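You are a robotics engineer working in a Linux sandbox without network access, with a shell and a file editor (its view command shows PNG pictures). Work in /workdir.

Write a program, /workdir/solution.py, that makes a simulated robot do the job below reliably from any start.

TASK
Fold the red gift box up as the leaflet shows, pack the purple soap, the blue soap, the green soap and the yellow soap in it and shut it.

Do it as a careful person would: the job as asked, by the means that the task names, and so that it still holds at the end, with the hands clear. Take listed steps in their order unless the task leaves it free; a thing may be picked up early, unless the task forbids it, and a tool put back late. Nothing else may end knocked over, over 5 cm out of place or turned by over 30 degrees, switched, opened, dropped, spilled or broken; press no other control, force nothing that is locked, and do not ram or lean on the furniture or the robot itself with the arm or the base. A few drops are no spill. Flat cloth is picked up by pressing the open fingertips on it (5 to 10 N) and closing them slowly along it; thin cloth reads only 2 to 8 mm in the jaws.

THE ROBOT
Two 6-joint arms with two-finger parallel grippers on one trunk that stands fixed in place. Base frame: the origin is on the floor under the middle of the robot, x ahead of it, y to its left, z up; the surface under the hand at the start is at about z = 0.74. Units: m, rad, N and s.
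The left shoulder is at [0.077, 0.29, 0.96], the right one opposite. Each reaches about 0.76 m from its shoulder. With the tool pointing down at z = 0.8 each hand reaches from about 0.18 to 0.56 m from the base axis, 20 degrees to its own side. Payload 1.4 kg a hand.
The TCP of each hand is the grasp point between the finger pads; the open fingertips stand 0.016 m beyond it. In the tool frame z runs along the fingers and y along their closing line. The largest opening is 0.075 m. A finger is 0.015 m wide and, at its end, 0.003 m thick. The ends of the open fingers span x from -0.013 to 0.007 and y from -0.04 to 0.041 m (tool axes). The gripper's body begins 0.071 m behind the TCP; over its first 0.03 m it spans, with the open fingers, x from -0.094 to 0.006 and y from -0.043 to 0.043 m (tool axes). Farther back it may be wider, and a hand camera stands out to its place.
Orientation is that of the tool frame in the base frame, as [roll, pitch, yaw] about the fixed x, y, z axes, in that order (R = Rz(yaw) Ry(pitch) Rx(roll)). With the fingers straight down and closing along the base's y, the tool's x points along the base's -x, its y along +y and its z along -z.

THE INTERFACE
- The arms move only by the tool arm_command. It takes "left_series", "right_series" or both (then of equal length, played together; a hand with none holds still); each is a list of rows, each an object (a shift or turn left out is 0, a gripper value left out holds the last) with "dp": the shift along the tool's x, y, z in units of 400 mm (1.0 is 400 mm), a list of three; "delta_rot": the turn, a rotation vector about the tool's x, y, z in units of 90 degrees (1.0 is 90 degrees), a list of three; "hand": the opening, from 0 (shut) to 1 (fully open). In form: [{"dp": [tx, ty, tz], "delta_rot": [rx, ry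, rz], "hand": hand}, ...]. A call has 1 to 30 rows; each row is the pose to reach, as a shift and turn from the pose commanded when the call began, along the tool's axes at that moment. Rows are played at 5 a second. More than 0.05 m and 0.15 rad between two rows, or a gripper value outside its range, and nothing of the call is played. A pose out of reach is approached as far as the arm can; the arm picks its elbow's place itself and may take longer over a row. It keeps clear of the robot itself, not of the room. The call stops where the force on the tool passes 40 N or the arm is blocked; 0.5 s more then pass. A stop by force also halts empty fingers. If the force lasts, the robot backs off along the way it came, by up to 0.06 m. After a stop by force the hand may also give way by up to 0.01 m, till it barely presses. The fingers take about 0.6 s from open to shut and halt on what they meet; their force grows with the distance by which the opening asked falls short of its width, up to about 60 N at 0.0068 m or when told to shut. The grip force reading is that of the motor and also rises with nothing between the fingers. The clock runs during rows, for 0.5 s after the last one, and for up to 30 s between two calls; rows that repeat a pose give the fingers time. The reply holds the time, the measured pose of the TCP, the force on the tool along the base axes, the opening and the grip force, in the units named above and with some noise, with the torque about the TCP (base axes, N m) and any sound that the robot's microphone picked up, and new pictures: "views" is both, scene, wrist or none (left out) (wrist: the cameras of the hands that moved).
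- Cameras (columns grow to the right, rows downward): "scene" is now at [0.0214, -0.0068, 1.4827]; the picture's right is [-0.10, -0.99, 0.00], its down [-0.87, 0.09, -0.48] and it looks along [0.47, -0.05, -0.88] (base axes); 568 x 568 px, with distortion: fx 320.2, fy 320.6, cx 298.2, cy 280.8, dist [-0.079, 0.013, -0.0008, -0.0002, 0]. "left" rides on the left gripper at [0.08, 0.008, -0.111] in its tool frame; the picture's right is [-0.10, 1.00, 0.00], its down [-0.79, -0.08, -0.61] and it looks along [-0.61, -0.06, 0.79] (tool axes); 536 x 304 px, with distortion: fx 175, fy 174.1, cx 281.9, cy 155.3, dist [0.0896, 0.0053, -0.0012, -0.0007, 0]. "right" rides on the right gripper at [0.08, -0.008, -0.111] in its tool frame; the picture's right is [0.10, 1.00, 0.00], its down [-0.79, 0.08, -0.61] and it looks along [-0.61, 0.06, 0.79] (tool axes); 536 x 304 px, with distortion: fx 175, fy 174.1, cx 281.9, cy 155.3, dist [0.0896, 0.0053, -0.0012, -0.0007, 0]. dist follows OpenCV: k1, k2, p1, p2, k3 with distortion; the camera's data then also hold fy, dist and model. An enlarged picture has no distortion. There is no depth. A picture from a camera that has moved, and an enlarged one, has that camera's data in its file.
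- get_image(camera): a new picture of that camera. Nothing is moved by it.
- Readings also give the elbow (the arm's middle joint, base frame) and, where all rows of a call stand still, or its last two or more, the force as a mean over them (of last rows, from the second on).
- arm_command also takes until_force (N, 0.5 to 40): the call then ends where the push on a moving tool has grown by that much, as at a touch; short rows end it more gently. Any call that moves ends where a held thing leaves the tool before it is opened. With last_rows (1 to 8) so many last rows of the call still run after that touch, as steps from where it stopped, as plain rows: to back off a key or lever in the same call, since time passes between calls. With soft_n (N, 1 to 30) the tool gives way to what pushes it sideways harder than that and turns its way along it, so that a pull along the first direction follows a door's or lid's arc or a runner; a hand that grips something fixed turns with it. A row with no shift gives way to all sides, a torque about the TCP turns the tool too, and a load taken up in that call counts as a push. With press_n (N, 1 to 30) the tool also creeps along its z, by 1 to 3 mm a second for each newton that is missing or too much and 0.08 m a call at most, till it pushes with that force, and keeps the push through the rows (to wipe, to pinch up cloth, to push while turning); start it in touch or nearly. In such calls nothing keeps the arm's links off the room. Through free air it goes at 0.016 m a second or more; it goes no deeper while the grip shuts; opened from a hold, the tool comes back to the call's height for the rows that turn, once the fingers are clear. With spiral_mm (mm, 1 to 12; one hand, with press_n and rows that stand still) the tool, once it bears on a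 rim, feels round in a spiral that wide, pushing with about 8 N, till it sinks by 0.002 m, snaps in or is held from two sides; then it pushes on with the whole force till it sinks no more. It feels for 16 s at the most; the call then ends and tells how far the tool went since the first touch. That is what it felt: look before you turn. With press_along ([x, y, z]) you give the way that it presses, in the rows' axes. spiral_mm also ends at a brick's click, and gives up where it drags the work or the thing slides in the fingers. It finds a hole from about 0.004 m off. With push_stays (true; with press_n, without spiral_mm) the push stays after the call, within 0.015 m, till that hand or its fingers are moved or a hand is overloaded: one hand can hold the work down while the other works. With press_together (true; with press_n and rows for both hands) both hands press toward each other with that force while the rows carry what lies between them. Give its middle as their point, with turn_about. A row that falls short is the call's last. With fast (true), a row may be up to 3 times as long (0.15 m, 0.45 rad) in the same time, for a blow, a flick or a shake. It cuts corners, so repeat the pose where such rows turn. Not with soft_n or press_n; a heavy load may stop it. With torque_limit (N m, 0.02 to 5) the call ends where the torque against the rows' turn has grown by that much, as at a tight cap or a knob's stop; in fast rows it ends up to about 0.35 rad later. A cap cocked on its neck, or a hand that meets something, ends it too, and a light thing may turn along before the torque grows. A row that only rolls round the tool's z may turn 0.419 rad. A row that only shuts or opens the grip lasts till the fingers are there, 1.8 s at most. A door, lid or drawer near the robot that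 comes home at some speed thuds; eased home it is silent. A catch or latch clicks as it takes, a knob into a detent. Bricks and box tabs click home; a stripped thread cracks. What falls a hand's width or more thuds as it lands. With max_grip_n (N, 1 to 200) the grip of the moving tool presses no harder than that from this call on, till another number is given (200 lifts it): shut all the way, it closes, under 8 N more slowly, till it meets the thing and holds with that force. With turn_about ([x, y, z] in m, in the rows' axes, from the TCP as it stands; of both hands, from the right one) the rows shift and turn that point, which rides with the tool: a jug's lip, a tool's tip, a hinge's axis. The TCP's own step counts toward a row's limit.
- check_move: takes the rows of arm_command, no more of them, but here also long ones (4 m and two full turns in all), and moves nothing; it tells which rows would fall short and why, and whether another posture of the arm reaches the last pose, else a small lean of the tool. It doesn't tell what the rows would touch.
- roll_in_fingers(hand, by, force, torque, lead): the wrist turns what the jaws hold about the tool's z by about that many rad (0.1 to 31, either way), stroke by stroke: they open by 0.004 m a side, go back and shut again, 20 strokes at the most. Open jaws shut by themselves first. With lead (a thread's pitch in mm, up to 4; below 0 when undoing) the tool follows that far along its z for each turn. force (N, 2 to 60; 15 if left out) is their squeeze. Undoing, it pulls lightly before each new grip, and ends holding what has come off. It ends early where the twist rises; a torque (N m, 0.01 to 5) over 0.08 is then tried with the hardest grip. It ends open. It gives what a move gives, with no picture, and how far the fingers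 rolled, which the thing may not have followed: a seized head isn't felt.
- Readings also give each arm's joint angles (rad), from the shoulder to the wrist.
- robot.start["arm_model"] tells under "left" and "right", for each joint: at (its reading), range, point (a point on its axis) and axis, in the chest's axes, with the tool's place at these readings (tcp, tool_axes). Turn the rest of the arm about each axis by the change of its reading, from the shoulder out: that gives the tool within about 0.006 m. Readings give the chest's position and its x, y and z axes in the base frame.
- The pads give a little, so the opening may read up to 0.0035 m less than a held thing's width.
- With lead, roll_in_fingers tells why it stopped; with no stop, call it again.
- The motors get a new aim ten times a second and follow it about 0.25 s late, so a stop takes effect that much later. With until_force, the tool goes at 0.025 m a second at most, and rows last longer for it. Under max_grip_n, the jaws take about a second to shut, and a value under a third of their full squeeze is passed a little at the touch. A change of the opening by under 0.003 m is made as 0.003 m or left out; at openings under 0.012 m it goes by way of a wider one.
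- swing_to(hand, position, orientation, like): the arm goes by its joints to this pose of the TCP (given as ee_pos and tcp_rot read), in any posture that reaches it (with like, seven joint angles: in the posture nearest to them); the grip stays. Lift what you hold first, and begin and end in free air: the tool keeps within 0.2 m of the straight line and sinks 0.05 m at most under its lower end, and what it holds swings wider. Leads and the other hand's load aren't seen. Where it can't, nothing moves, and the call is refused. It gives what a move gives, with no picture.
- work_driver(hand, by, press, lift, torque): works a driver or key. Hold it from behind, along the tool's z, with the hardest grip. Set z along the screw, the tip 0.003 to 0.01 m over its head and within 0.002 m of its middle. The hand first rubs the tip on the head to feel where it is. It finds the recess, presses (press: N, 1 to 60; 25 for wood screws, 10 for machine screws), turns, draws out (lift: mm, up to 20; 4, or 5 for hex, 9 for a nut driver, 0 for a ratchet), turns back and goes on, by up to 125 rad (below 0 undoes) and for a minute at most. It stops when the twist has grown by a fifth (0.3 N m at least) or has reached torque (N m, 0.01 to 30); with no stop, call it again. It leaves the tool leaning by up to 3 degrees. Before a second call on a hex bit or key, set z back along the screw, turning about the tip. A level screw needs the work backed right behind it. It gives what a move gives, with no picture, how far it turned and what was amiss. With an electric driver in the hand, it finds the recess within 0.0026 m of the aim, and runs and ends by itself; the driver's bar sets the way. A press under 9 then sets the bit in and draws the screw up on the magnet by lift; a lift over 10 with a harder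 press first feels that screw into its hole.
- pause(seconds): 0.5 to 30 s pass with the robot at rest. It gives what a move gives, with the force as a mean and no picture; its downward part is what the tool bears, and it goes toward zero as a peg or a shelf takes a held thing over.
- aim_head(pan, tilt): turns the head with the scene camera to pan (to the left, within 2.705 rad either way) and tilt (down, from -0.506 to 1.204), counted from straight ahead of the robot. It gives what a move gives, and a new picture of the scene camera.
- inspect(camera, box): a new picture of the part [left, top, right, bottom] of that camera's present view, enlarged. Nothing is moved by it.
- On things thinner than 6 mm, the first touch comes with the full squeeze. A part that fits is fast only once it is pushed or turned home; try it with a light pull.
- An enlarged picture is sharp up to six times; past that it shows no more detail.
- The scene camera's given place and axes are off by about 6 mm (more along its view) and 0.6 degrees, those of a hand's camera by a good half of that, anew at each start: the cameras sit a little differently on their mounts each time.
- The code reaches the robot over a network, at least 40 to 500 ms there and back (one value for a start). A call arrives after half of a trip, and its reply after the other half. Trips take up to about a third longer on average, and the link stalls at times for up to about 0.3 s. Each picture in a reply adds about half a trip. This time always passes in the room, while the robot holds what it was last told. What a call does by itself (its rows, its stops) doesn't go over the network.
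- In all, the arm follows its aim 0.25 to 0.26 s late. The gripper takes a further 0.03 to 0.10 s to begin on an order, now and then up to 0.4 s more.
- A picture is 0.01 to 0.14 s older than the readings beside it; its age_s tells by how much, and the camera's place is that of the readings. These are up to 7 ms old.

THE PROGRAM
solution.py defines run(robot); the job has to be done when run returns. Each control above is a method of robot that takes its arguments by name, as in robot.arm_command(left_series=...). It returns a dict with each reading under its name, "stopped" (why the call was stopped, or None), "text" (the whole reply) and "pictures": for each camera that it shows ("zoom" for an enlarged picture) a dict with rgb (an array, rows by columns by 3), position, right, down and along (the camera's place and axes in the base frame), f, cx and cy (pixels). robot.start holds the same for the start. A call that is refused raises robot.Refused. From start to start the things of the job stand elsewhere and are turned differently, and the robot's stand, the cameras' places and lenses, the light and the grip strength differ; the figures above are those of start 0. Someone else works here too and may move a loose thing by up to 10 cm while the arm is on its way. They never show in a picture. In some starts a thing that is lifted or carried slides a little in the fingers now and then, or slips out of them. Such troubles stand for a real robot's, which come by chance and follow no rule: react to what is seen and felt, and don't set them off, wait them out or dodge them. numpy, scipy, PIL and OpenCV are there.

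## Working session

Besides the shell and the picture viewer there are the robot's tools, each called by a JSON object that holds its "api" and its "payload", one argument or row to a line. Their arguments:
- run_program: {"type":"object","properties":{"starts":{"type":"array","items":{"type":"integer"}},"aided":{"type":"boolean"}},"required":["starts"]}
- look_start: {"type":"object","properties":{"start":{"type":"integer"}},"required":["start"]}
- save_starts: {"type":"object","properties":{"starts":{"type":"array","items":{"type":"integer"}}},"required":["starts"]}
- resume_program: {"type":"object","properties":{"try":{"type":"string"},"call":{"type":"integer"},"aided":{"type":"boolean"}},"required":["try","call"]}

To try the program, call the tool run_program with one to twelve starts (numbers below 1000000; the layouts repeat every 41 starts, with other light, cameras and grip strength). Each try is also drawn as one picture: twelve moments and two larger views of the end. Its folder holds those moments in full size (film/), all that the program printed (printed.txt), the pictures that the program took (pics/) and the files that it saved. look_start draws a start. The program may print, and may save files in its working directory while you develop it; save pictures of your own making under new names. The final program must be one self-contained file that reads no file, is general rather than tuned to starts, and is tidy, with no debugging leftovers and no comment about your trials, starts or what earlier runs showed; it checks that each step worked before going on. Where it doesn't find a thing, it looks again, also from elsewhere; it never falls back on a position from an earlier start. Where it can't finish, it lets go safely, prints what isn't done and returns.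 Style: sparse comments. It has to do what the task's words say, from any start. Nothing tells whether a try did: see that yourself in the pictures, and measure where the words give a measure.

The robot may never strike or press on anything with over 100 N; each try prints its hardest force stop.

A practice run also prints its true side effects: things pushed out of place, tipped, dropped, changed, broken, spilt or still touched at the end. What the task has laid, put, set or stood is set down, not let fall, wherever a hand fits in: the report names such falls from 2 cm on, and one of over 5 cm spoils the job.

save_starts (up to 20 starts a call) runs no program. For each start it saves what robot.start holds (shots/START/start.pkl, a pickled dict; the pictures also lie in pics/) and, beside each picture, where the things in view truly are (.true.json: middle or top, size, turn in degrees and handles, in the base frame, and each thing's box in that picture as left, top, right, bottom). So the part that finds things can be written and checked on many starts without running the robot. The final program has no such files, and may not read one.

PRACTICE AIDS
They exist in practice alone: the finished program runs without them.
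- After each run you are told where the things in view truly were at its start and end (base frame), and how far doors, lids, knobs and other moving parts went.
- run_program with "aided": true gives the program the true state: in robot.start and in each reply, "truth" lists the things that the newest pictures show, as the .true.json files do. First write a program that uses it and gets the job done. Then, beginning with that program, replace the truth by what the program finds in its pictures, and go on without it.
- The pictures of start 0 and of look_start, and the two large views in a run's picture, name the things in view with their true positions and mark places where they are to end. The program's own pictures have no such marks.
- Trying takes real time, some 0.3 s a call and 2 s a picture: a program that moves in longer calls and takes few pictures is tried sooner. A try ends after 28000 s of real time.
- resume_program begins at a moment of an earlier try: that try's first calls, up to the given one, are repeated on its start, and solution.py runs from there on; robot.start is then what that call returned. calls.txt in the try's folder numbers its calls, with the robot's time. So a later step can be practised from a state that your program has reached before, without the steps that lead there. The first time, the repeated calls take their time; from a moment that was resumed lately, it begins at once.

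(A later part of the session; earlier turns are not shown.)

{"api": "run_program", "payload": {
  "starts": [143,144,145,146,147,149,150,151,153,154,155,156],
  "aided": true
}}

```text
start 143: the program ran to its end; ended at 839 s after 413 calls; force stops 0; side effects: none; picture: runs/100_start143/film.png
truly, at the start (base frame, m): red gift box middle [0.36, -0.154, 0.741], turned 136.0 degrees; soap middle [0.739, -0.047, 0.75], turned -151.0 degrees; red gift box inside top [0.359, -0.155, 0.743], turned 136.0 degrees; soap middle [0.542, 0.161, 0.75], turned -145.0 degrees; soap middle [0.571, 0.033, 0.75], turned 53.0 degrees; soap middle [0.637, 0.126, 0.75], turned 63.0 degrees; red gift box right side middle [0.277, -0.074, 0.741], turned to 0.0 degrees (shut 90.0, open 0.0); red gift box back wall middle [0.283, -0.234, 0.741], turned to -0.0 degrees (shut 90.0, open 0.0); red gift box right back ear middle [0.201, -0.154, 0.741], turned to 0.0 degrees (shut 90.0, open 0.0); red gift box front wall middle [0.437, -0.074, 0.741], turned to -0.0 degrees (shut 90.0, open 0.0); red gift box right front ear middle [0.355, 0.007, 0.741], turned to -0.0 degrees (shut 90.0, open 0.0); red gift box left side middle [0.444, -0.234, 0.741], turned to 0.0 degrees (shut 90.0, open 0.0); red gift box left back ear middle [0.367, -0.314, 0.741], turned to 0.0 degrees (shut 90.0, open 0.0); red gift box lid middle [0.21, -0.31, 0.741], turned to 0.0 degrees (shut 90.0, open 0.0); red gift box right lid wing middle [0.132, -0.239, 0.741], turned to 0.0 degrees (shut 90.0, open 0.0); red gift box wall top middle [0.456, -0.055, 0.741], turned to -0.0 degrees (shut 90.0, open 0.0)
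truly, at the end (base frame, m): red gift box middle [0.558, 0.056, 0.742], turned 134.0 degrees; soap middle [0.739, -0.047, 0.75], turned -151.0 degrees; red gift box inside top [0.557, 0.055, 0.743], turned 134.0 degrees; soap middle [0.57, 0.218, 0.75], turned -100.0 degrees; soap middle [0.657, 0.295, 0.75], turned 0.0 degrees; soap middle [0.651, 0.18, 0.75], turned 167.0 degrees; red gift box lid flap middle [0.362, -0.131, 0.847], turned to 63.2 degrees (shut 90.0, open 0.0); red gift box right side middle [0.495, 0.123, 0.766], turned to 89.1 degrees (shut 90.0, open 0.0); gift box leaflet middle [0.553, -0.354, 0.875], turned -135.0 degrees; red gift box right back ear middle [0.454, 0.046, 0.766], turned to 90.1 degrees (shut 90.0, open 0.0); red gift box wall top middle [0.619, 0.114, 0.79], turned to 87.5 degrees (shut 90.0, open 0.0); red gift box left lid wing middle [0.475, -0.142, 0.802], turned to 91.2 degrees (shut 90.0, open 0.0); red gift box inner wall middle [0.616, 0.111, 0.766], turned to 91.6 degrees (shut 90.0, open 0.0); red gift box front wall middle [0.621, 0.116, 0.766], turned to 89.4 degrees (shut 90.0, open 0.0); red gift box right lid wing middle [0.356, -0.017, 0.802], turned to 91.9 degrees (shut 90.0, open 0.0); red gift box lid middle [0.411, -0.084, 0.785], turned to 31.9 degrees (shut 90.0, open 0.0)
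truly, parts that move: red gift box right side turns from 90 (shut) to 0 (open) degrees: 0 at the start, 0 to 159.3 on the way, 89.1 at the end; red gift box back wall turns from 90 (shut) to 0 (open) degrees: -0 at the start, -0.3 to 0.3 on the way, -0 at the end; red gift box right back ear turns from 90 (shut) to 0 (open) degrees: 0 at the start, -71.6 to 172 on the way, 90.1 at the end; red gift box front wall turns from 90 (shut) to 0 (open) degrees: -0 at the start, -0.2 to 91.1 on the way, 89.4 at the end; red gift box right front ear turns from 90 (shut) to 0 (open) degrees: -0 at the start, -70 to 144.2 on the way, 89.6 at the end; red gift box left side turns from 90 (shut) to 0 (open) degrees: 0 at the start, 0 to 160.3 on the way, 89.1 at the end; red gift box left back ear turns from 90 (shut) to 0 (open) degrees: 0 at the start, -75.7 to 172 on the way, 90.7 at the end; red gift box lid turns from 90 (shut) to 0 (open) degrees: 0 at the start, -0.2 to 31.9 on the way, 31.9 at the end
cal9 cal8 plan pkL(6) pkL(9) draw(84) pkL(10) side+L=84 side-R=86 fe+L=76 tow fe-R=80 tow frontL=42,5,12 rollL prs !255:click, click=90,79,88 be-R=91 tow be+R=91 tow wing+L=92 wing-R=91 flapR=63 lidR=32,0 plan plan plan plan plan plan FAILED there is no way to fold the back | n=412 clock=805 t=1410

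start 144: the program ran to its end; ended at 1215 s after 602 calls; force stops 0; side effects: none; picture: runs/100_start144/film.png
truly, at the start (base frame, m): red gift box middle [0.402, -0.202, 0.741], turned 148.0 degrees; soap middle [0.601, 0.077, 0.75], turned -148.0 degrees; red gift box inside top [0.401, -0.204, 0.743], turned 148.0 degrees; soap middle [0.386, 0.223, 0.75], turned 21.0 degrees; soap middle [0.34, 0.118, 0.75], turned -117.0 degrees; soap middle [0.442, 0.115, 0.75], turned 160.0 degrees; red gift box right side middle [0.304, -0.14, 0.741], turned to 0.0 degrees (shut 90.0, open 0.0); red gift box right front ear middle [0.365, -0.045, 0.741], turned to -0.0 degrees (shut 90.0, open 0.0); red gift box right back ear middle [0.245, -0.233, 0.741], turned to 0.0 degrees (shut 90.0, open 0.0); red gift box front wall middle [0.461, -0.109, 0.741], turned to -0.0 degrees (shut 90.0, open 0.0); red gift box wall top middle [0.476, -0.086, 0.741], turned to -0.0 degrees (shut 90.0, open 0.0); red gift box back wall middle [0.342, -0.296, 0.741], turned to -0.0 degrees (shut 90.0, open 0.0); red gift box inner wall middle [0.49, -0.063, 0.741], turned to -0.0 degrees (shut 90.0, open 0.0); red gift box right lid wing middle [0.195, -0.33, 0.741], turned to 0.0 degrees (shut 90.0, open 0.0); red gift box left side middle [0.499, -0.264, 0.741], turned to 0.0 degrees (shut 90.0, open 0.0); red gift box left front ear middle [0.56, -0.169, 0.741], turned to -0.0 degrees (shut 90.0, open 0.0)
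truly, at the end (base frame, m): red gift box middle [0.536, 0.072, 0.741], turned 153.0 degrees; soap middle [0.559, 0.019, 0.753], turned -25.0 degrees; soap middle [0.585, 0.076, 0.753], turned 153.0 degrees
truly, parts that move: red gift box right side turns from 90 (shut) to 0 (open) degrees: 0 at the start, 0 to 161.2 on the way, 89.6 at the end; red gift box right front ear turns from 90 (shut) to 0 (open) degrees: -0 at the start, -78.8 to 143.2 on the way, 89.6 at the end; red gift box right back ear turns from 90 (shut) to 0 (open) degrees: 0 at the start, -78.9 to 172 on the way, 91 at the end; red gift box front wall turns from 90 (shut) to 0 (open) degrees: -0 at the start, -0.2 to 91.1 on the way, 89.4 at the end; red gift box wall top turns from 90 (shut) to 0 (open) degrees: -0 at the start, -0 to 90.9 on the way, 88.9 at the end; red gift box back wall turns from 90 (shut) to 0 (open) degrees: -0 at the start, -1.7 to 88.6 on the way, 87.6 at the end; red gift box inner wall turns from 90 (shut) to 0 (open) degrees: -0 at the start, -0 to 121.2 on the way, 90.3 at the end; red gift box right lid wing turns from 90 (shut) to 0 (open) degrees: 0 at the start, 0 to 172 on the way, 100.2 at the end
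cal8 cal10 plan pkR(6) pkL(6) pkL(8) dra dra dra side+L=12 side+L=87 tow side-R=85 fe+L=74 tow tow tow plan soapgone pkL(42) fe-L=82 tow frontL=42,6,15 tow rollL !324:slip prs !333:click, click=89,86,99 be+R=94 be-R=100 tow wing+L=71 wing+L=102 wing-R=92 tow flapR=61 lidR=23,0 backR=24,42 PKL(2) PKL(6) PKL(3) PKL(7) shutR=87,103,86 DONE | n=601 clock=1210 t=2003

start 145: the program ran to its end; ended at 231 s after 112 calls; force stops 0; side effects: none; picture: runs/100_start145/film.png
truly, at the start (base frame, m): red gift box middle [0.313, -0.155, 0.741], turned 135.0 degrees; soap middle [0.393, 0.083, 0.75], turned -65.0 degrees; red gift box inside top [0.312, -0.156, 0.743], turned 135.0 degrees; soap middle [0.556, 0.129, 0.75], turned 148.0 degrees; soap middle [0.469, 0.031, 0.75], turned -151.0 degrees; soap middle [0.59, -0.062, 0.75], turned -151.0 degrees; red gift box right front ear middle [0.312, 0.006, 0.741], turned to -0.0 degrees (shut 90.0, open 0.0); red gift box right side middle [0.232, -0.073, 0.741], turned to 0.0 degrees (shut 90.0, open 0.0); red gift box back wall middle [0.234, -0.233, 0.741], turned to -0.0 degrees (shut 90.0, open 0.0); red gift box front wall middle [0.392, -0.077, 0.741], turned to -0.0 degrees (shut 90.0, open 0.0); red gift box left side middle [0.394, -0.237, 0.741], turned to 0.0 degrees (shut 90.0, open 0.0); red gift box right back ear middle [0.153, -0.15, 0.741], turned to 0.0 degrees (shut 90.0, open 0.0); red gift box wall top middle [0.411, -0.058, 0.741], turned to -0.0 degrees (shut 90.0, open 0.0); red gift box inner wall middle [0.43, -0.039, 0.741], turned to 0.0 degrees (shut 90.0, open 0.0); red gift box left back ear middle [0.316, -0.314, 0.741], turned to 0.0 degrees (shut 90.0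, open 0.0); red gift box left front ear middle [0.474, -0.158, 0.741], turned to -0.0 degrees (shut 90.0, open 0.0)
truly, at the end (base frame, m): red gift box middle [0.313, -0.155, 0.741], turned 135.0 degrees; soap middle [0.393, 0.083, 0.75], turned -65.0 degrees; red gift box inside top [0.312, -0.156, 0.743], turned 135.0 degrees; soap middle [0.469, 0.031, 0.75], turned -151.0 degrees; soap middle [0.59, -0.062, 0.75], turned -151.0 degrees; red gift box lid flap middle [0.088, -0.378, 0.741], turned to 0.0 degrees (shut 90.0, open 0.0); red gift box left lid wing middle [0.231, -0.384, 0.741], turned to 0.0 degrees (shut 90.0, open 0.0); red gift box lid middle [0.159, -0.307, 0.741], turned to 0.0 degrees (shut 90.0, open 0.0); gift box leaflet middle [0.432, -0.396, 0.875], turned -135.0 degrees; red gift box left back ear middle [0.316, -0.314, 0.741], turned to 0.0 degrees (shut 90.0, open 0.0); red gift box right lid wing middle [0.083, -0.234, 0.741], turned to 0.0 degrees (shut 90.0, open 0.0); red gift box back wall middle [0.234, -0.233, 0.741], turned to -0.0 degrees (shut 90.0, open 0.0)
truly, parts that move: red gift box right front ear turns from 90 (shut) to 0 (open) degrees: -0 at the start, -0 to -0 on the way, -0 at the end; red gift box right side turns from 90 (shut) to 0 (open) degrees: 0 at the start, 0 to 0 on the way, 0 at the end; red gift box back wall turns from 90 (shut) to 0 (open) degrees: -0 at the start, -0 to -0 on the way, -0 at the end; red gift box front wall turns from 90 (shut) to 0 (open) degrees: -0 at the start, -0 to -0 on the way, -0 at the end; red gift box left side turns from 90 (shut) to 0 (open) degrees: 0 at the start, 0 to 0 on the way, 0 at the end; red gift box right back ear turns from 90 (shut) to 0 (open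) degrees: 0 at the start, 0 to 0 on the way, 0 at the end; red gift box wall top turns from 90 (shut) to 0 (open) degrees: -0 at the start, -0 to -0 on the way, -0 at the end; red gift box inner wall turns from 90 (shut) to 0 (open) degrees: 0 at the start, 0 to 0 on the way, 0 at the end
cal5 FAILED the right hand's camera does not show the blank well | n=111 clock=227 t=247

start 146: the program ran to its end; ended at 958 s after 498 calls; force stops 0; side effects: none; picture: runs/100_start146/film.png
truly, at the start (base frame, m): red gift box middle [0.396, -0.031, 0.741], turned 130.0 degrees; soap middle [0.652, 0.085, 0.75], turned 20.0 degrees; red gift box inside top [0.395, -0.032, 0.743], turned 130.0 degrees; soap middle [0.691, 0.309, 0.75], turned -50.0 degrees; soap middle [0.521, 0.191, 0.75], turned 141.0 degrees; soap middle [0.529, 0.326, 0.75], turned -153.0 degrees; red gift box left lid wing middle [0.296, -0.253, 0.741], turned to 0.0 degrees (shut 90.0, open 0.0); red gift box right front ear middle [0.408, 0.129, 0.741], turned to -0.0 degrees (shut 90.0, open 0.0); red gift box right side middle [0.322, 0.057, 0.741], turned to 0.0 degrees (shut 90.0, open 0.0); red gift box lid flap middle [0.153, -0.235, 0.741], turned to 0.0 degrees (shut 90.0, open 0.0); gift box leaflet middle [0.526, -0.239, 0.875], turned -135.0 degrees; red gift box left back ear middle [0.386, -0.191, 0.741], turned to 0.0 degrees (shut 90.0, open 0.0); red gift box lid middle [0.231, -0.17, 0.741], turned to 0.0 degrees (shut 90.0, open 0.0); red gift box front wall middle [0.481, 0.04, 0.741], turned to -0.0 degrees (shut 90.0, open 0.0); red gift box wall top middle [0.502, 0.057, 0.741], turned to -0.0 degrees (shut 90.0, open 0.0); red gift box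 inner wall middle [0.523, 0.075, 0.741], turned to 0.0 degrees (shut 90.0, open 0.0)
truly, at the end (base frame, m): red gift box middle [0.45, 0.144, 0.741], turned 146.0 degrees; soap middle [0.5, 0.14, 0.753], turned -35.0 degrees; soap middle [0.396, 0.131, 0.753], turned 145.0 degrees; red gift box right side middle [0.375, 0.196, 0.766], turned to 89.6 degrees (shut 90.0, open 0.0); red gift box right lid wing middle [0.377, 0.19, 0.768], turned to 89.8 degrees (shut 90.0, open 0.0); red gift box right back ear middle [0.35, 0.113, 0.766], turned to 91.4 degrees (shut 90.0, open 0.0); gift box leaflet middle [0.526, -0.239, 0.875], turned -135.0 degrees; red gift box lid middle [0.447, 0.139, 0.786], turned to 93.5 degrees (shut 90.0, open 0.0); red gift box wall top middle [0.498, 0.213, 0.79], turned to 86.5 degrees (shut 90.0, open 0.0); red gift box inner wall middle [0.495, 0.21, 0.766], turned to 92.6 degrees (shut 90.0, open 0.0); red gift box lid flap middle [0.493, 0.206, 0.763], turned to 86.4 degrees (shut 90.0, open 0.0); red gift box front wall middle [0.5, 0.216, 0.766], turned to 89.4 degrees (shut 90.0, open 0.0); red gift box back wall middle [0.401, 0.072, 0.766], turned to 88.8 degrees (shut 90.0, open 0.0); red gift box left lid wing middle [0.52, 0.092, 0.768], turned to 89.1 degrees (shut 90.0, open 0.0)
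truly, parts that move: red gift box left lid wing turns from 90 (shut) to 0 (open) degrees: 0 at the start, 0 to 172 on the way, 89.1 at the end; red gift box right front ear turns from 90 (shut) to 0 (open) degrees: -0 at the start, -51.4 to 154 on the way, 89.6 at the end; red gift box right side turns from 90 (shut) to 0 (open) degrees: 0 at the start, 0 to 155.1 on the way, 89.6 at the end; red gift box lid flap turns from 90 (shut) to 0 (open) degrees: 0 at the start, 0 to 122.1 on the way, 86.4 at the end; red gift box left back ear turns from 90 (shut) to 0 (open) degrees: 0 at the start, -75.3 to 172 on the way, 91.5 at the end; red gift box lid turns from 90 (shut) to 0 (open) degrees: 0 at the start, -0.2 to 94.1 on the way, 93.5 at the end; red gift box front wall turns from 90 (shut) to 0 (open) degrees: -0 at the start, -0.2 to 91.1 on the way, 89.4 at the end; red gift box wall top turns from 90 (shut) to 0 (open) degrees: -0 at the start, -0 to 89.5 on the way, 86.5 at the end
cal9 cal10 plan pkL(5) pkL(6) dra side+L=85 side-R=85 fe+L=79 plan tow fe-R=87 tow frontL !214:slip=42,4,10 rollL !247:slip !248:slip prs !255:click, click=90,79,88 be-R=99 tow be+R=91 wing+L=91 tow wing-R=90 flapR=61 lidR=32,1 backR=22,38 PKL(4) PKL(5) PKL(2) PKL(9) shutR=89,100,86 DONE | n=497 clock=954 t=1873

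start 147: the program ran to its end; ended at 1894 s after 911 calls; force stops 1, the hardest at 40 N; side effects: none; picture: runs/100_start147/film.png
truly, at the start (base frame, m): red gift box middle [0.293, -0.25, 0.741], turned 117.0 degrees; soap middle [0.547, -0.167, 0.75], turned -103.0 degrees; red gift box inside top [0.291, -0.251, 0.743], turned 117.0 degrees; soap middle [0.651, 0.073, 0.75], turned 74.0 degrees; soap middle [0.447, 0.067, 0.75], turned -61.0 degrees; soap middle [0.505, -0.054, 0.75], turned 24.0 degrees; red gift box front wall middle [0.391, -0.199, 0.741], turned to -0.0 degrees (shut 90.0, open 0.0); red gift box wall top middle [0.416, -0.187, 0.741], turned to -0.0 degrees (shut 90.0, open 0.0); red gift box inner wall middle [0.439, -0.174, 0.741], turned to 0.0 degrees (shut 90.0, open 0.0); red gift box right front ear middle [0.34, -0.096, 0.741], turned to -0.0 degrees (shut 90.0, open 0.0); red gift box right side middle [0.24, -0.147, 0.741], turned to 0.0 degrees (shut 90.0, open 0.0); red gift box left front ear middle [0.446, -0.301, 0.741], turned to -0.0 degrees (shut 90.0, open 0.0); red gift box left side middle [0.346, -0.353, 0.741], turned to 0.0 degrees (shut 90.0, open 0.0); red gift box back wall middle [0.194, -0.3, 0.741], turned to -0.0 degrees (shut 90.0, open 0.0); gift box leaflet middle [0.434, -0.467, 0.875], turned -137.0 degrees; red gift box left back ear middle [0.247, -0.403, 0.741], turned to 0.0 degrees (shut 90.0, open 0.0)
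truly, at the end (base frame, m): red gift box middle [0.468, -0.012, 0.741], turned 136.0 degrees; soap middle [0.416, -0.017, 0.753], turned 133.0 degrees; red gift box inside top [0.467, -0.014, 0.743], turned 136.0 degrees; soap middle [0.53, -0.021, 0.765], turned 120.0 degrees; soap middle [0.457, 0.034, 0.753], turned -44.0 degrees; soap middle [0.476, -0.071, 0.753], turned 137.0 degrees; gift box leaflet middle [0.434, -0.489, 0.875], turned -136.0 degrees; red gift box lid flap middle [0.325, -0.161, 0.914], turned to 61.3 degrees (shut 90.0, open 0.0); red gift box left lid wing middle [0.42, -0.188, 0.839], turned to 88.7 degrees (shut 90.0, open 0.0); red gift box lid middle [0.347, -0.138, 0.827], turned to 40.5 degrees (shut 90.0, open 0.0); red gift box right side middle [0.402, 0.051, 0.766], turned to 89.6 degrees (shut 90.0, open 0.0); red gift box left back ear middle [0.461, -0.114, 0.766], turned to 100.6 degrees (shut 90.0, open 0.0); red gift box back wall middle [0.392, -0.091, 0.749], turned to 18.6 degrees (shut 90.0, open 0.0); red gift box wall top middle [0.526, 0.048, 0.789], turned to 93.1 degrees (shut 90.0, open 0.0)
truly, parts that move: red gift box front wall turns from 90 (shut) to 0 (open) degrees: -0 at the start, -0.2 to 91.1 on the way, 89.4 at the end; red gift box wall top turns from 90 (shut) to 0 (open) degrees: -0 at the start, -0 to 93.5 on the way, 93.1 at the end; red gift box inner wall turns from 90 (shut) to 0 (open) degrees: 0 at the start, 0 to 121.2 on the way, 86.1 at the end; red gift box right front ear turns from 90 (shut) to 0 (open) degrees: -0 at the start, -57.2 to 144.3 on the way, 89.6 at the end; red gift box right side turns from 90 (shut) to 0 (open) degrees: 0 at the start, 0 to 157 on the way, 89.6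 at the end; red gift box left front ear turns from 90 (shut) to 0 (open) degrees: -0 at the start, -60.6 to 158.8 on the way, 89.6 at the end; red gift box left side turns from 90 (shut) to 0 (open) degrees: 0 at the start, 0 to 157.1 on the way, 89.5 at the end; red gift box back wall turns from 90 (shut) to 0 (open) degrees: -0 at the start, -0.2 to 53.4 on the way, 18.6 at the end
cal7 cal9 plan pkL(3) pkL(1) soapgone pkR(242) pkR(5) draw(81) pkL(6) dra dra dra side+L=93 side-R=87 fe+L=76 tow fe-R=84 tow frontL=43,4,10 rollL !332:slip !333:slip prs !342:click, click=90,85,93 be-R=101 tow be+L=95 plan pkL(2) pkR(12) pkR(7) tow wing+L=93 wing-R=92 flapR=62 lidR=29,1 backR !559:stop=0,39 backR=22,44 PKL(33) soapgone PKL(77) PKL(79) PKL(84) soapgone PKL(148) PKL(1) PKR(8) PKL(172) tow soapgone PKL(154) soapgone PKL(31) PKL(25) PKR(15) PKL(15) PKL(17) PKL(66) soapgone PKR(20) VIS[rim84/93] PKL(15) PKL(14) VIS[rim84/93] PKL(34) PKL(27) PKL(30) FAILED the soaps are not all in the box | n=910 clock=1889 t=2662

start 149: the program ran to its end; ended at 810 s after 434 calls; force stops 0; side effects: none; picture: runs/100_start149/film.png
truly, at the start (base frame, m): red gift box middle [0.345, 0.168, 0.741], turned 169.0 degrees; soap middle [0.288, 0.456, 0.75], turned -57.0 degrees; red gift box inside top [0.345, 0.166, 0.743], turned 169.0 degrees; soap middle [0.395, 0.471, 0.75], turned 144.0 degrees; soap middle [0.395, 0.575, 0.75], turned -58.0 degrees; soap middle [0.527, 0.494, 0.75], turned -169.0 degrees; red gift box back wall middle [0.325, 0.059, 0.741], turned to -0.0 degrees (shut 90.0, open 0.0); red gift box lid middle [0.305, -0.045, 0.741], turned to 0.0 degrees (shut 90.0, open 0.0); red gift box right lid wing middle [0.201, -0.028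, 0.741], turned to 0.0 degrees (shut 90.0, open 0.0); red gift box right back ear middle [0.211, 0.081, 0.741], turned to 0.0 degrees (shut 90.0, open 0.0); red gift box right front ear middle [0.252, 0.3, 0.741], turned to -0.0 degrees (shut 90.0, open 0.0); red gift box inner wall middle [0.376, 0.33, 0.741], turned to 0.0 degrees (shut 90.0, open 0.0); red gift box lid flap middle [0.286, -0.144, 0.741], turned to 0.0 degrees (shut 90.0, open 0.0); red gift box left lid wing middle [0.408, -0.068, 0.741], turned to 0.0 degrees (shut 90.0, open 0.0); red gift box wall top middle [0.371, 0.303, 0.741], turned to -0.0 degrees (shut 90.0, open 0.0); red gift box left back ear middle [0.438, 0.038, 0.741], turned to 0.0 degrees (shut 90.0, open 0.0)
truly, at the end (base frame, m): red gift box middle [0.38, 0.022, 0.742], turned 180.0 degrees; soap middle [0.288, 0.456, 0.75], turned -57.0 degrees; red gift box inside top [0.38, 0.02, 0.743], turned 180.0 degrees; soap middle [0.395, 0.471, 0.75], turned 144.0 degrees; soap middle [0.395, 0.575, 0.75], turned -58.0 degrees; soap middle [0.527, 0.494, 0.75], turned -169.0 degrees; red gift box lid flap middle [0.38, -0.295, 0.742], turned to 0.3 degrees (shut 90.0, open 0.0); red gift box right lid wing middle [0.274, -0.197, 0.742], turned to 0.3 degrees (shut 90.0, open 0.0); red gift box lid middle [0.38, -0.194, 0.741], turned to 0.0 degrees (shut 90.0, open 0.0); red gift box left lid wing middle [0.486, -0.198, 0.742], turned to 0.2 degrees (shut 90.0, open 0.0); red gift box back wall middle [0.38, -0.089, 0.742], turned to -0.0 degrees (shut 90.0, open 0.0); red gift box right back ear middle [0.315, -0.061, 0.766], turned to 89.9 degrees (shut 90.0, open 0.0); red gift box left back ear middle [0.445, -0.06, 0.766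], turned to 93.6 degrees (shut 90.0, open 0.0)
truly, parts that move: red gift box back wall turns from 90 (shut) to 0 (open) degrees: -0 at the start, -0.2 to 0.3 on the way, -0 at the end; red gift box lid turns from 90 (shut) to 0 (open) degrees: 0 at the start, -0.2 to 0.2 on the way, 0 at the end; red gift box right lid wing turns from 90 (shut) to 0 (open) degrees: 0 at the start, -0.1 to 8.5 on the way, 0.3 at the end; red gift box right back ear turns from 90 (shut) to 0 (open) degrees: 0 at the start, -49.1 to 172 on the way, 89.9 at the end; red gift box right front ear turns from 90 (shut) to 0 (open) degrees: -0 at the start, -42.9 to 142.6 on the way, 89.6 at the end; red gift box inner wall turns from 90 (shut) to 0 (open) degrees: 0 at the start, -0.2 to 121.4 on the way, 88.8 at the end; red gift box lid flap turns from 90 (shut) to 0 (open) degrees: 0 at the start, 0 to 0.3 on the way, 0.3 at the end; red gift box left lid wing turns from 90 (shut) to 0 (open) degrees: 0 at the start, 0 to 0.2 on the way, 0.2 at the end
cal10 cal9 plan side-L=86 tow side+L=87 fe-R=77 fe+L=74 tow frontL=41,6,13 rollL prs !228:slip !231:click, click=89,86,101 be-R=94 be+R=90 tow wing+L=0 wing+L=0 wing+L=0 wing+L=0 wing+L=0 wing+L=0 wing+L=0 wing+R=0 wing+R=0 FAILED the wing+ does not stay folded | n=433 clock=806 t=1369

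start 150: the program ran to its end; ended at 1288 s after 595 calls; force stops 0; side effects: none; picture: runs/100_start150/film.png
truly, at the start (base frame, m): red gift box middle [0.307, -0.055, 0.741], turned 131.0 degrees; soap middle [0.605, -0.035, 0.75], turned -36.0 degrees; red gift box inside top [0.306, -0.056, 0.743], turned 131.0 degrees; soap middle [0.622, 0.101, 0.75], turned 31.0 degrees; soap middle [0.509, 0.148, 0.75], turned -64.0 degrees; soap middle [0.406, 0.183, 0.75], turned -137.0 degrees; red gift box left side middle [0.383, -0.142, 0.741], turned to 0.0 degrees (shut 90.0, open 0.0); red gift box back wall middle [0.223, -0.127, 0.741], turned to -0.0 degrees (shut 90.0, open 0.0); red gift box left back ear middle [0.299, -0.214, 0.741], turned to 0.0 degrees (shut 90.0, open 0.0); red gift box right front ear middle [0.317, 0.106, 0.741], turned to -0.0 degrees (shut 90.0, open 0.0); red gift box front wall middle [0.391, 0.018, 0.741], turned to -0.0 degrees (shut 90.0, open 0.0); red gift box left front ear middle [0.468, -0.069, 0.741], turned to -0.0 degrees (shut 90.0, open 0.0); red gift box right side middle [0.231, 0.033, 0.741], turned to 0.0 degrees (shut 90.0, open 0.0); gift box leaflet middle [0.452, -0.313, 0.875], turned -135.0 degrees; red gift box wall top middle [0.412, 0.036, 0.741], turned to -0.0 degrees (shut 90.0, open 0.0); red gift box right back ear middle [0.148, -0.04, 0.741], turned to 0.0 degrees (shut 90.0, open 0.0)
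truly, at the end (base frame, m): red gift box middle [0.502, 0.12, 0.741], turned 148.0 degrees; soap middle [0.515, 0.065, 0.753], turned -34.0 degrees; red gift box inside top [0.501, 0.118, 0.743], turned 148.0 degrees; soap middle [0.447, 0.108, 0.753], turned -33.0 degrees; soap middle [0.484, 0.161, 0.753], turned -30.0 degrees; soap middle [0.551, 0.122, 0.753], turned -32.0 degrees; gift box leaflet middle [0.452, -0.313, 0.875], turned -135.0 degrees
truly, parts that move: red gift box left side turns from 90 (shut) to 0 (open) degrees: 0 at the start, 0 to 157.2 on the way, 89.6 at the end; red gift box back wall turns from 90 (shut) to 0 (open) degrees: -0 at the start, -1.1 to 87.6 on the way, 87.6 at the end; red gift box left back ear turns from 90 (shut) to 0 (open) degrees: 0 at the start, -66.1 to 172 on the way, 100.2 at the end; red gift box right front ear turns from 90 (shut) to 0 (open) degrees: -0 at the start, -25 to 158.8 on the way, 89.6 at the end; red gift box front wall turns from 90 (shut) to 0 (open) degrees: -0 at the start, -0.2 to 90.6 on the way, 89.4 at the end; red gift box left front ear turns from 90 (shut) to 0 (open) degrees: -0 at the start, -60.5 to 166.9 on the way, 89.6 at the end; red gift box right side turns from 90 (shut) to 0 (open) degrees: 0 at the start, 0 to 147.7 on the way, 89.6 at the end; red gift box wall top turns from 90 (shut) to 0 (open) degrees: -0 at the start, -0 to 97.4 on the way, 93.1 at the end
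cal7 cal8 plan pkL(4) pkL(4) pkL(5) side+L=87 VIS[be+-32/-15] side-R=86 fe+L=80 VIS[side+86/75] plan VIS[be+-32/-15] pkL(1) VIS[be+-32/-15] pkL(6) VIS[be+-32/-15] pkL(6) tow VIS[be+-32/-15] plan fe-R=89 VIS[be+-32/-15] tow frontL=43,5,12 VIS[rim5/14] tow rollL prs prs prs prs prs !324:click, click=90,78,88 VIS[rim78/94] be-R=101 tow be+R=93 wing+L=93 wing-R=93 VIS[rim84/94] tow flapR=60 VIS[rim84/94] lidR=33,0 VIS[rim84/94] backR=20,39 VIS[rim84/94] VIS[rim84/94] PKL(286) soapgone VIS[rim84/94] PKL(182) VIS[rim84/94] PKL(4) !539:slip VIS[rim84/94 flap75/60] PKL(180) VIS[rim83/94 flap80/60] PKL(6) VIS[rim83/94 flap81/60] PKL(7) VIS[rim83/94 flap82/60] PKL(1) shutR=88,90,86 DONE | n=594 clock=1282 t=2074

start 151: the program ran to its end; ended at 635 s after 343 calls; force stops 0; side effects: gift box front is still touched; gift box inner is still touched; picture: runs/100_start151/film.png
truly, at the start (base frame, m): red gift box middle [0.316, -0.11, 0.741], turned 126.0 degrees; soap middle [0.412, 0.124, 0.75], turned 33.0 degrees; red gift box inside top [0.315, -0.111, 0.743], turned 126.0 degrees; soap middle [0.502, 0.093, 0.75], turned -163.0 degrees; soap middle [0.599, -0.066, 0.75], turned 39.0 degrees; soap middle [0.609, 0.148, 0.75], turned 68.0 degrees; red gift box right front ear middle [0.338, 0.049, 0.741], turned to -0.0 degrees (shut 90.0, open 0.0); red gift box right side middle [0.247, -0.017, 0.741], turned to 0.0 degrees (shut 90.0, open 0.0); red gift box back wall middle [0.227, -0.176, 0.741], turned to -0.0 degrees (shut 90.0, open 0.0); red gift box wall top middle [0.427, -0.029, 0.741], turned to -0.0 degrees (shut 90.0, open 0.0); red gift box left side middle [0.385, -0.204, 0.741], turned to 0.0 degrees (shut 90.0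, open 0.0); red gift box front wall middle [0.405, -0.045, 0.741], turned to -0.0 degrees (shut 90.0, open 0.0); red gift box inner wall middle [0.449, -0.013, 0.741], turned to 0.0 degrees (shut 90.0, open 0.0); red gift box left back ear middle [0.296, -0.269, 0.741], turned to 0.0 degrees (shut 90.0, open 0.0); red gift box right back ear middle [0.159, -0.083, 0.741], turned to 0.0 degrees (shut 90.0, open 0.0); red gift box left front ear middle [0.475, -0.137, 0.741], turned to -0.0 degrees (shut 90.0, open 0.0)
truly, at the end (base frame, m): red gift box middle [0.062, 0.547, 0.839], turned -84.0 degrees; soap middle [0.644, 0.104, 0.75], turned -43.0 degrees; soap middle [0.49, 0.203, 0.75], turned -166.0 degrees; soap middle [0.644, 0.187, 0.75], turned 169.0 degrees; red gift box inner wall middle [0.043, 0.585, 0.956], turned to 87.1 degrees (shut 90.0, open 0.0); red gift box wall top middle [0.02, 0.584, 0.961], turned to 24.5 degrees (shut 90.0, open 0.0); red gift box front wall middle [0.02, 0.576, 0.935], turned to 25.6 degrees (shut 90.0, open 0.0); red gift box right front ear middle [0.049, 0.513, 0.945], turned to 79.6 degrees (shut 90.0, open 0.0); red gift box left front ear middle [0.037, 0.636, 0.905], turned to 78.7 degrees (shut 90.0, open 0.0); red gift box right side middle [0.092, 0.465, 0.879], turned to 85.3 degrees (shut 90.0, open 0.0); red gift box left side middle [0.075, 0.641, 0.819], turned to 84.5 degrees (shut 90.0, open 0.0); red gift box back wall middle [0.114, 0.521, 0.745], turned to -1.8 degrees (shut 90.0, open 0.0); red gift box right back ear middle [0.144, 0.433, 0.787], turned to -12.2 degrees (shut 90.0, open 0.0); red gift box left back ear middle [0.123, 0.629, 0.724], turned to -31.4 degrees (shut 90.0, open 0.0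); gift box leaflet middle [0.45, -0.389, 0.875], turned -136.0 degrees; red gift box lid middle [0.16, 0.495, 0.653], turned to -1.1 degrees (shut 90.0, open 0.0)
truly, parts that move: red gift box right front ear turns from 90 (shut) to 0 (open) degrees: -0 at the start, -24 to 153.2 on the way, 79.6 at the end; red gift box right side turns from 90 (shut) to 0 (open) degrees: 0 at the start, 0 to 147.4 on the way, 85.3 at the end; red gift box back wall turns from 90 (shut) to 0 (open) degrees: -0 at the start, -1.8 to 3.1 on the way, -1.8 at the end; red gift box wall top turns from 90 (shut) to 0 (open) degrees: -0 at the start, -0 to 70.2 on the way, 24.5 at the end; red gift box left side turns from 90 (shut) to 0 (open) degrees: 0 at the start, 0 to 157.4 on the way, 84.5 at the end; red gift box front wall turns from 90 (shut) to 0 (open) degrees: -0 at the start, -0.2 to 92.8 on the way, 25.6 at the end; red gift box inner wall turns from 90 (shut) to 0 (open) degrees: 0 at the start, -0.2 to 121.5 on the way, 87.1 at the end; red gift box left back ear turns from 90 (shut) to 0 (open) degrees: 0 at the start, -66.8 to 0.1 on the way, -31.4 at the end
cal9 cal10 plan pkL(5) pkL(7) pkR(3) soapgone pkL(254) pkL(5) pkL(7) side+L=85 VIS[be+-31/-14] side-R=85 VIS[be+-30/-13] fe+L=74 VIS[side+83/74 be+-30/-13] tow VIS[be+-30/-13] fe-R=78 VIS[be+-30/-13] tow VIS[be+-30/-13] frontL=40,5,11 VIS[be+-30/-13] rollL !278:slip prs !282:slip !284:slip prs prs !306:slip !308:slip prs prs prs FAILED the box is not to be seen as it should stand | n=342 clock=628 t=1202

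start 153: the program ran to its end; ended at 1411 s after 765 calls; force stops 2, the hardest at 44 N; side effects: none; picture: runs/100_start153/film.png
truly, at the start (base frame, m): red gift box middle [0.253, -0.112, 0.741], turned 143.0 degrees; soap middle [0.45, 0.105, 0.75], turned -119.0 degrees; red gift box inside top [0.252, -0.114, 0.743], turned 143.0 degrees; soap middle [0.576, 0.222, 0.75], turned 108.0 degrees; soap middle [0.506, 0.015, 0.75], turned 56.0 degrees; soap middle [0.625, -0.007, 0.75], turned 135.0 degrees; red gift box front wall middle [0.319, -0.024, 0.741], turned to -0.0 degrees (shut 90.0, open 0.0); red gift box left side middle [0.345, -0.182, 0.741], turned to 0.0 degrees (shut 90.0, open 0.0); red gift box left front ear middle [0.412, -0.092, 0.741], turned to -0.0 degrees (shut 90.0, open 0.0); red gift box wall top middle [0.335, -0.002, 0.741], turned to -0.0 degrees (shut 90.0, open 0.0); red gift box inner wall middle [0.352, 0.02, 0.741], turned to 0.0 degrees (shut 90.0, open 0.0); red gift box back wall middle [0.186, -0.201, 0.741], turned to -0.0 degrees (shut 90.0, open 0.0); red gift box right side middle [0.16, -0.043, 0.741], turned to 0.0 degrees (shut 90.0, open 0.0); red gift box right front ear middle [0.228, 0.047, 0.741], turned to -0.0 degrees (shut 90.0, open 0.0); red gift box left back ear middle [0.279, -0.27, 0.741], turned to 0.0 degrees (shut 90.0, open 0.0); gift box leaflet middle [0.401, -0.357, 0.875], turned -136.0 degrees
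truly, at the end (base frame, m): red gift box middle [0.445, 0.174, 0.741], turned 153.0 degrees; soap middle [0.389, 0.158, 0.753], turned -28.0 degrees; red gift box inside top [0.444, 0.173, 0.743], turned 153.0 degrees; soap middle [0.421, 0.216, 0.753], turned 153.0 degrees; soap middle [0.462, 0.12, 0.753], turned 153.0 degrees; soap middle [0.492, 0.179, 0.753], turned 153.0 degrees; gift box leaflet middle [0.406, -0.36, 0.875], turned -136.0 degrees; red gift box right side middle [0.363, 0.216, 0.766], turned to 89.6 degrees (shut 90.0, open 0.0); red gift box right lid wing middle [0.365, 0.209, 0.768], turned to 91.1 degrees (shut 90.0, open 0.0)
truly, parts that move: red gift box front wall turns from 90 (shut) to 0 (open) degrees: -0 at the start, -0.2 to 90.5 on the way, 89.4 at the end; red gift box left side turns from 90 (shut) to 0 (open) degrees: 0 at the start, 0 to 158 on the way, 89.1 at the end; red gift box left front ear turns from 90 (shut) to 0 (open) degrees: -0 at the start, -65.5 to 160.7 on the way, 89.6 at the end; red gift box wall top turns from 90 (shut) to 0 (open) degrees: -0 at the start, -0 to 89.4 on the way, 86.5 at the end; red gift box inner wall turns from 90 (shut) to 0 (open) degrees: 0 at the start, 0 to 121.3 on the way, 92.6 at the end; red gift box back wall turns from 90 (shut) to 0 (open) degrees: -0 at the start, -0.3 to 88.7 on the way, 87.6 at the end; red gift box right side turns from 90 (shut) to 0 (open) degrees: 0 at the start, 0 to 160.9 on the way, 89.6 at the end; red gift box right front ear turns from 90 (shut) to 0 (open) degrees: -0 at the start, -78 to 157.9 on the way, 89.6 at the end
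cal7 cal9 plan pkL(10) pkL(1) pkL(4) dra dra dra dra side+L !149:stop=3 side+L !165:stop=1 side+L=3 side+L=21 side+L=86 side-R=86 fe+L=82 tow fe-R=84 tow frontL=42,4,10 rollL !386:slip prs !392:click, click=90,83,92 be-R=98 tow tow be+R=89 tow wing+L=0 wing+L=4 wing+L=91 tow wing-R=91 plan pkL(9) pkL(57) pkL(7) flapR=65 lidR=31,1 tow backR=18,37 PKL(2) PKL(2) PKL(0) PKL(2) shutR=88,90,86 DONE | n=764 clock=1405 t=2315

start 154: the program ran to its end; ended at 1314 s after 698 calls; force stops 0; side effects: none; picture: runs/100_start154/film.png
truly, at the start (base frame, m): red gift box middle [0.376, -0.128, 0.741], turned 114.0 degrees; soap middle [0.576, 0.084, 0.75], turned 24.0 degrees; red gift box inside top [0.374, -0.129, 0.743], turned 114.0 degrees; soap middle [0.643, 0.202, 0.75], turned -55.0 degrees; soap middle [0.709, -0.008, 0.75], turned 96.0 degrees; soap middle [0.634, 0.04, 0.75], turned 44.0 degrees; red gift box back wall middle [0.275, -0.174, 0.741], turned to -0.0 degrees (shut 90.0, open 0.0); red gift box right back ear middle [0.227, -0.069, 0.741], turned to 0.0 degrees (shut 90.0, open 0.0); red gift box right side middle [0.328, -0.023, 0.741], turned to 0.0 degrees (shut 90.0, open 0.0); red gift box left back ear middle [0.323, -0.279, 0.741], turned to 0.0 degrees (shut 90.0, open 0.0); red gift box lid middle [0.179, -0.218, 0.741], turned to 0.0 degrees (shut 90.0, open 0.0); red gift box left side middle [0.423, -0.233, 0.741], turned to 0.0 degrees (shut 90.0, open 0.0); red gift box right lid wing middle [0.132, -0.123, 0.741], turned to 0.0 degrees (shut 90.0, open 0.0); red gift box left lid wing middle [0.22, -0.315, 0.741], turned to 0.0 degrees (shut 90.0, open 0.0); red gift box front wall middle [0.476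, -0.082, 0.741], turned to -0.0 degrees (shut 90.0, open 0.0); red gift box right front ear middle [0.43, 0.024, 0.741], turned to -0.0 degrees (shut 90.0, open 0.0)
truly, at the end (base frame, m): red gift box middle [0.528, 0.089, 0.741], turned 153.0 degrees; soap middle [0.544, 0.033, 0.753], turned -25.0 degrees; red gift box inside top [0.527, 0.088, 0.743], turned 153.0 degrees; soap middle [0.501, 0.127, 0.753], turned -28.0 degrees; soap middle [0.469, 0.071, 0.753], turned 156.0 degrees; soap middle [0.574, 0.088, 0.753], turned -27.0 degrees; gift box leaflet middle [0.538, -0.361, 0.875], turned -135.0 degrees
truly, parts that move: red gift box back wall turns from 90 (shut) to 0 (open) degrees: -0 at the start, -0.3 to 90.6 on the way, 87.7 at the end; red gift box right back ear turns from 90 (shut) to 0 (open) degrees: 0 at the start, -78.5 to 172 on the way, 89.8 at the end; red gift box right side turns from 90 (shut) to 0 (open) degrees: 0 at the start, 0 to 161.1 on the way, 89 at the end; red gift box left back ear turns from 90 (shut) to 0 (open) degrees: 0 at the start, -72.3 to 172 on the way, 89.7 at the end; red gift box lid turns from 90 (shut) to 0 (open) degrees: 0 at the start, -0.1 to 94.6 on the way, 94.6 at the end; red gift box left side turns from 90 (shut) to 0 (open) degrees: 0 at the start, 0 to 160 on the way, 89.6 at the end; red gift box right lid wing turns from 90 (shut) to 0 (open) degrees: 0 at the start, -0.1 to 172 on the way, 88.3 at the end; red gift box left lid wing turns from 90 (shut) to 0 (open) degrees: 0 at the start, 0 to 172 on the way, 89.3 at the end
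cal9 cal9 plan pkL(7) pkR(200) draw(80) pkR(218) draw(79) pkL(8) side+L=85 side-R=81 fe+L=78 tow fe-R=81 tow frontL=41,4,10 rollL prs !284:slip !287:click, click=89,84,92 be-R=-12 be-R=91 tow be+R=91 wing+L=1 wing+L=0 wing+L=0 wing+L=89 wing-R=0 wing-R=0 wing-R=0 wing-R=0 wing-R=0 wing-R=0 wing-R=89 flapR=58 lidR=32,0 backR=21,43 PKL(8) PKL(2) PKL(2) PKL(9) PKL(14) PKL(4) shutR=88,96,86 DONE | n=697 clock=1309 t=1923

start 155: the program ran to its end; ended at 1291 s after 613 calls; force stops 0; side effects: none; picture: runs/100_start155/film.png
truly, at the start (base frame, m): red gift box middle [0.326, -0.235, 0.741], turned 131.0 degrees; soap middle [0.445, 0.017, 0.75], turned -35.0 degrees; red gift box inside top [0.325, -0.236, 0.743], turned 131.0 degrees; soap middle [0.705, 0.062, 0.75], turned 163.0 degrees; soap middle [0.538, -0.094, 0.75], turned 117.0 degrees; soap middle [0.644, -0.201, 0.75], turned -139.0 degrees; red gift box back wall middle [0.243, -0.307, 0.741], turned to -0.0 degrees (shut 90.0, open 0.0); red gift box right side middle [0.251, -0.147, 0.741], turned to 0.0 degrees (shut 90.0, open 0.0); red gift box left side middle [0.402, -0.322, 0.741], turned to 0.0 degrees (shut 90.0, open 0.0); red gift box front wall middle [0.41, -0.162, 0.741], turned to -0.0 degrees (shut 90.0, open 0.0); red gift box wall top middle [0.431, -0.144, 0.741], turned to -0.0 degrees (shut 90.0, open 0.0); red gift box left back ear middle [0.319, -0.394, 0.741], turned to 0.0 degrees (shut 90.0, open 0.0); red gift box right front ear middle [0.336, -0.074, 0.741], turned to -0.0 degrees (shut 90.0, open 0.0); red gift box left front ear middle [0.487, -0.249, 0.741], turned to -0.0 degrees (shut 90.0, open 0.0); red gift box inner wall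 middle [0.451, -0.127, 0.741], turned to 0.0 degrees (shut 90.0, open 0.0); red gift box lid middle [0.163, -0.376, 0.741], turned to 0.0 degrees (shut 90.0, open 0.0)
truly, at the end (base frame, m): red gift box middle [0.529, -0.117, 0.741], turned 155.0 degrees; soap middle [0.506, -0.073, 0.753], turned -26.0 degrees; red gift box inside top [0.529, -0.118, 0.743], turned 155.0 degrees; soap middle [0.549, -0.167, 0.753], turned 154.0 degrees; soap middle [0.576, -0.109, 0.753], turned 155.0 degrees; soap middle [0.48, -0.131, 0.753], turned 157.0 degrees; gift box leaflet middle [0.479, -0.482, 0.875], turned -133.0 degrees; red gift box right back ear middle [0.436, -0.164, 0.766], turned to 91.3 degrees (shut 90.0, open 0.0); red gift box back wall middle [0.492, -0.196, 0.766], turned to 87.6 degrees (shut 90.0, open 0.0); red gift box left back ear middle [0.553, -0.219, 0.766], turned to 91.0 degrees (shut 90.0, open 0.0); red gift box right lid wing middle [0.451, -0.084, 0.769], turned to 98.0 degrees (shut 90.0, open 0.0)
truly, parts that move: red gift box back wall turns from 90 (shut) to 0 (open) degrees: -0 at the start, -0.2 to 87.8 on the way, 87.6 at the end; red gift box right side turns from 90 (shut) to 0 (open) degrees: 0 at the start, 0 to 144.3 on the way, 89.6 at the end; red gift box left side turns from 90 (shut) to 0 (open) degrees: 0 at the start, 0 to 157.1 on the way, 89.6 at the end; red gift box front wall turns from 90 (shut) to 0 (open) degrees: -0 at the start, -0.2 to 96.5 on the way, 89.4 at the end; red gift box wall top turns from 90 (shut) to 0 (open) degrees: -0 at the start, -0 to 92.4 on the way, 89.1 at the end; red gift box left back ear turns from 90 (shut) to 0 (open) degrees: 0 at the start, -66 to 172 on the way, 91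 at the end; red gift box right front ear turns from 90 (shut) to 0 (open) degrees: -0 at the start, -15.4 to 147 on the way, 89.6 at the end; red gift box left front ear turns from 90 (shut) to 0 (open) degrees: -0 at the start, -61.7 to 161.8 on the way, 89.6 at the end
cal9 cal9 plan pkL(3) pkL(0) soapgone pkR(266) draw(83) draw(84) pkR(1) pkL(2) side-R=87 tow side+L=85 fe+L=78 tow fe-R=86 frontL=42,5,12 rollL=49,5,12 rollL !316:slip !317:slip prs prs !334:click, click=91,79,88 be-R=92 tow be+L=102 wing+L=56 wing+L=100 wing-R=93 flapL=63 tow lidR=32,1 backR=20,41 PKL(2) PKL(1) PKL(2) draw(81) draw(83) PKL(5) shutR=88,97,86 DONE | n=612 clock=1285 t=2021

start 156: the program ran to its end; ended at 678 s after 297 calls; force stops 0; side effects: gift box right side is still touched; picture: runs/100_start156/film.png
truly, at the start (base frame, m): red gift box middle [0.377, -0.098, 0.741], turned 122.0 degrees; soap middle [0.528, 0.18, 0.75], turned 12.0 degrees; red gift box inside top [0.376, -0.099, 0.743], turned 122.0 degrees; soap middle [0.57, 0.274, 0.75], turned 31.0 degrees; soap middle [0.635, 0.024, 0.75], turned -4.0 degrees; soap middle [0.741, 0.134, 0.75], turned -136.0 degrees; red gift box right back ear middle [0.222, -0.06, 0.741], turned to 0.0 degrees (shut 90.0, open 0.0); red gift box right side middle [0.315, 0.0, 0.741], turned to 0.0 degrees (shut 90.0, open 0.0); red gift box back wall middle [0.284, -0.158, 0.741], turned to -0.0 degrees (shut 90.0, open 0.0); red gift box right lid wing middle [0.136, -0.127, 0.741], turned to 0.0 degrees (shut 90.0, open 0.0); red gift box lid middle [0.195, -0.214, 0.741], turned to 0.0 degrees (shut 90.0, open 0.0); red gift box right front ear middle [0.41, 0.06, 0.741], turned to -0.0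 degrees (shut 90.0, open 0.0); red gift box left back ear middle [0.346, -0.255, 0.741], turned to 0.0 degrees (shut 90.0, open 0.0); red gift box front wall middle [0.471, -0.039, 0.741], turned to -0.0 degrees (shut 90.0, open 0.0); red gift box left side middle [0.439, -0.196, 0.741], turned to 0.0 degrees (shut 90.0, open 0.0); red gift box wall top middle [0.494, -0.024, 0.741], turned to -0.0 degrees (shut 90.0, open 0.0)
truly, at the end (base frame, m): soap middle [0.706, 0.282, 0.75], turned -15.0 degrees; soap middle [0.557, 0.275, 0.75], turned -31.0 degrees; soap middle [0.644, 0.359, 0.75], turned -19.0 degrees; soap middle [0.642, 0.219, 0.75], turned -35.0 degrees; gift box leaflet middle [0.522, -0.311, 0.875], turned -136.0 degrees; red gift box inner wall middle [0.236, -0.138, 0.762], turned to -0.1 degrees (shut 90.0, open 0.0)
truly, parts that move: red gift box right back ear turns from 90 (shut) to 0 (open) degrees: 0 at the start, -78.2 to 0.3 on the way, -35.9 at the end; red gift box right side turns from 90 (shut) to 0 (open) degrees: 0 at the start, 0 to 161 on the way, 85.2 at the end; red gift box back wall turns from 90 (shut) to 0 (open) degrees: -0 at the start, -0.4 to 1.7 on the way, -0.4 at the end; red gift box right lid wing turns from 90 (shut) to 0 (open) degrees: 0 at the start, 0 to 0.1 on the way, 0.1 at the end; red gift box lid turns from 90 (shut) to 0 (open) degrees: 0 at the start, -0.6 to 1.6 on the way, -0.6 at the end; red gift box right front ear turns from 90 (shut) to 0 (open) degrees: -0 at the start, -78.3 to 0.1 on the way, -36.3 at the end; red gift box left back ear turns from 90 (shut) to 0 (open) degrees: 0 at the start, -74.6 to 0.3 on the way, -33.5 at the end; red gift box front wall turns from 90 (shut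) to 0 (open) degrees: -0 at the start, -0 to 36.7 on the way, 11.8 at the end
cal9 cal9 plan pkL(5) draw(82) pkL(14) pkL(5) dra side+L=85 side-R=85 plan pkL(65) pkL(78) plan pkL(617) VIS[front0/23] pkL(8) pkR(23) pkL(3) plan pkL(4) VIS[front0/12] pkL(3) tow dra plan VIS[front0/12] pkL(5) tow dra plan tow dra plan FAILED there is no way to fold the front ear+ | n=296 clock=645 t=1702
```

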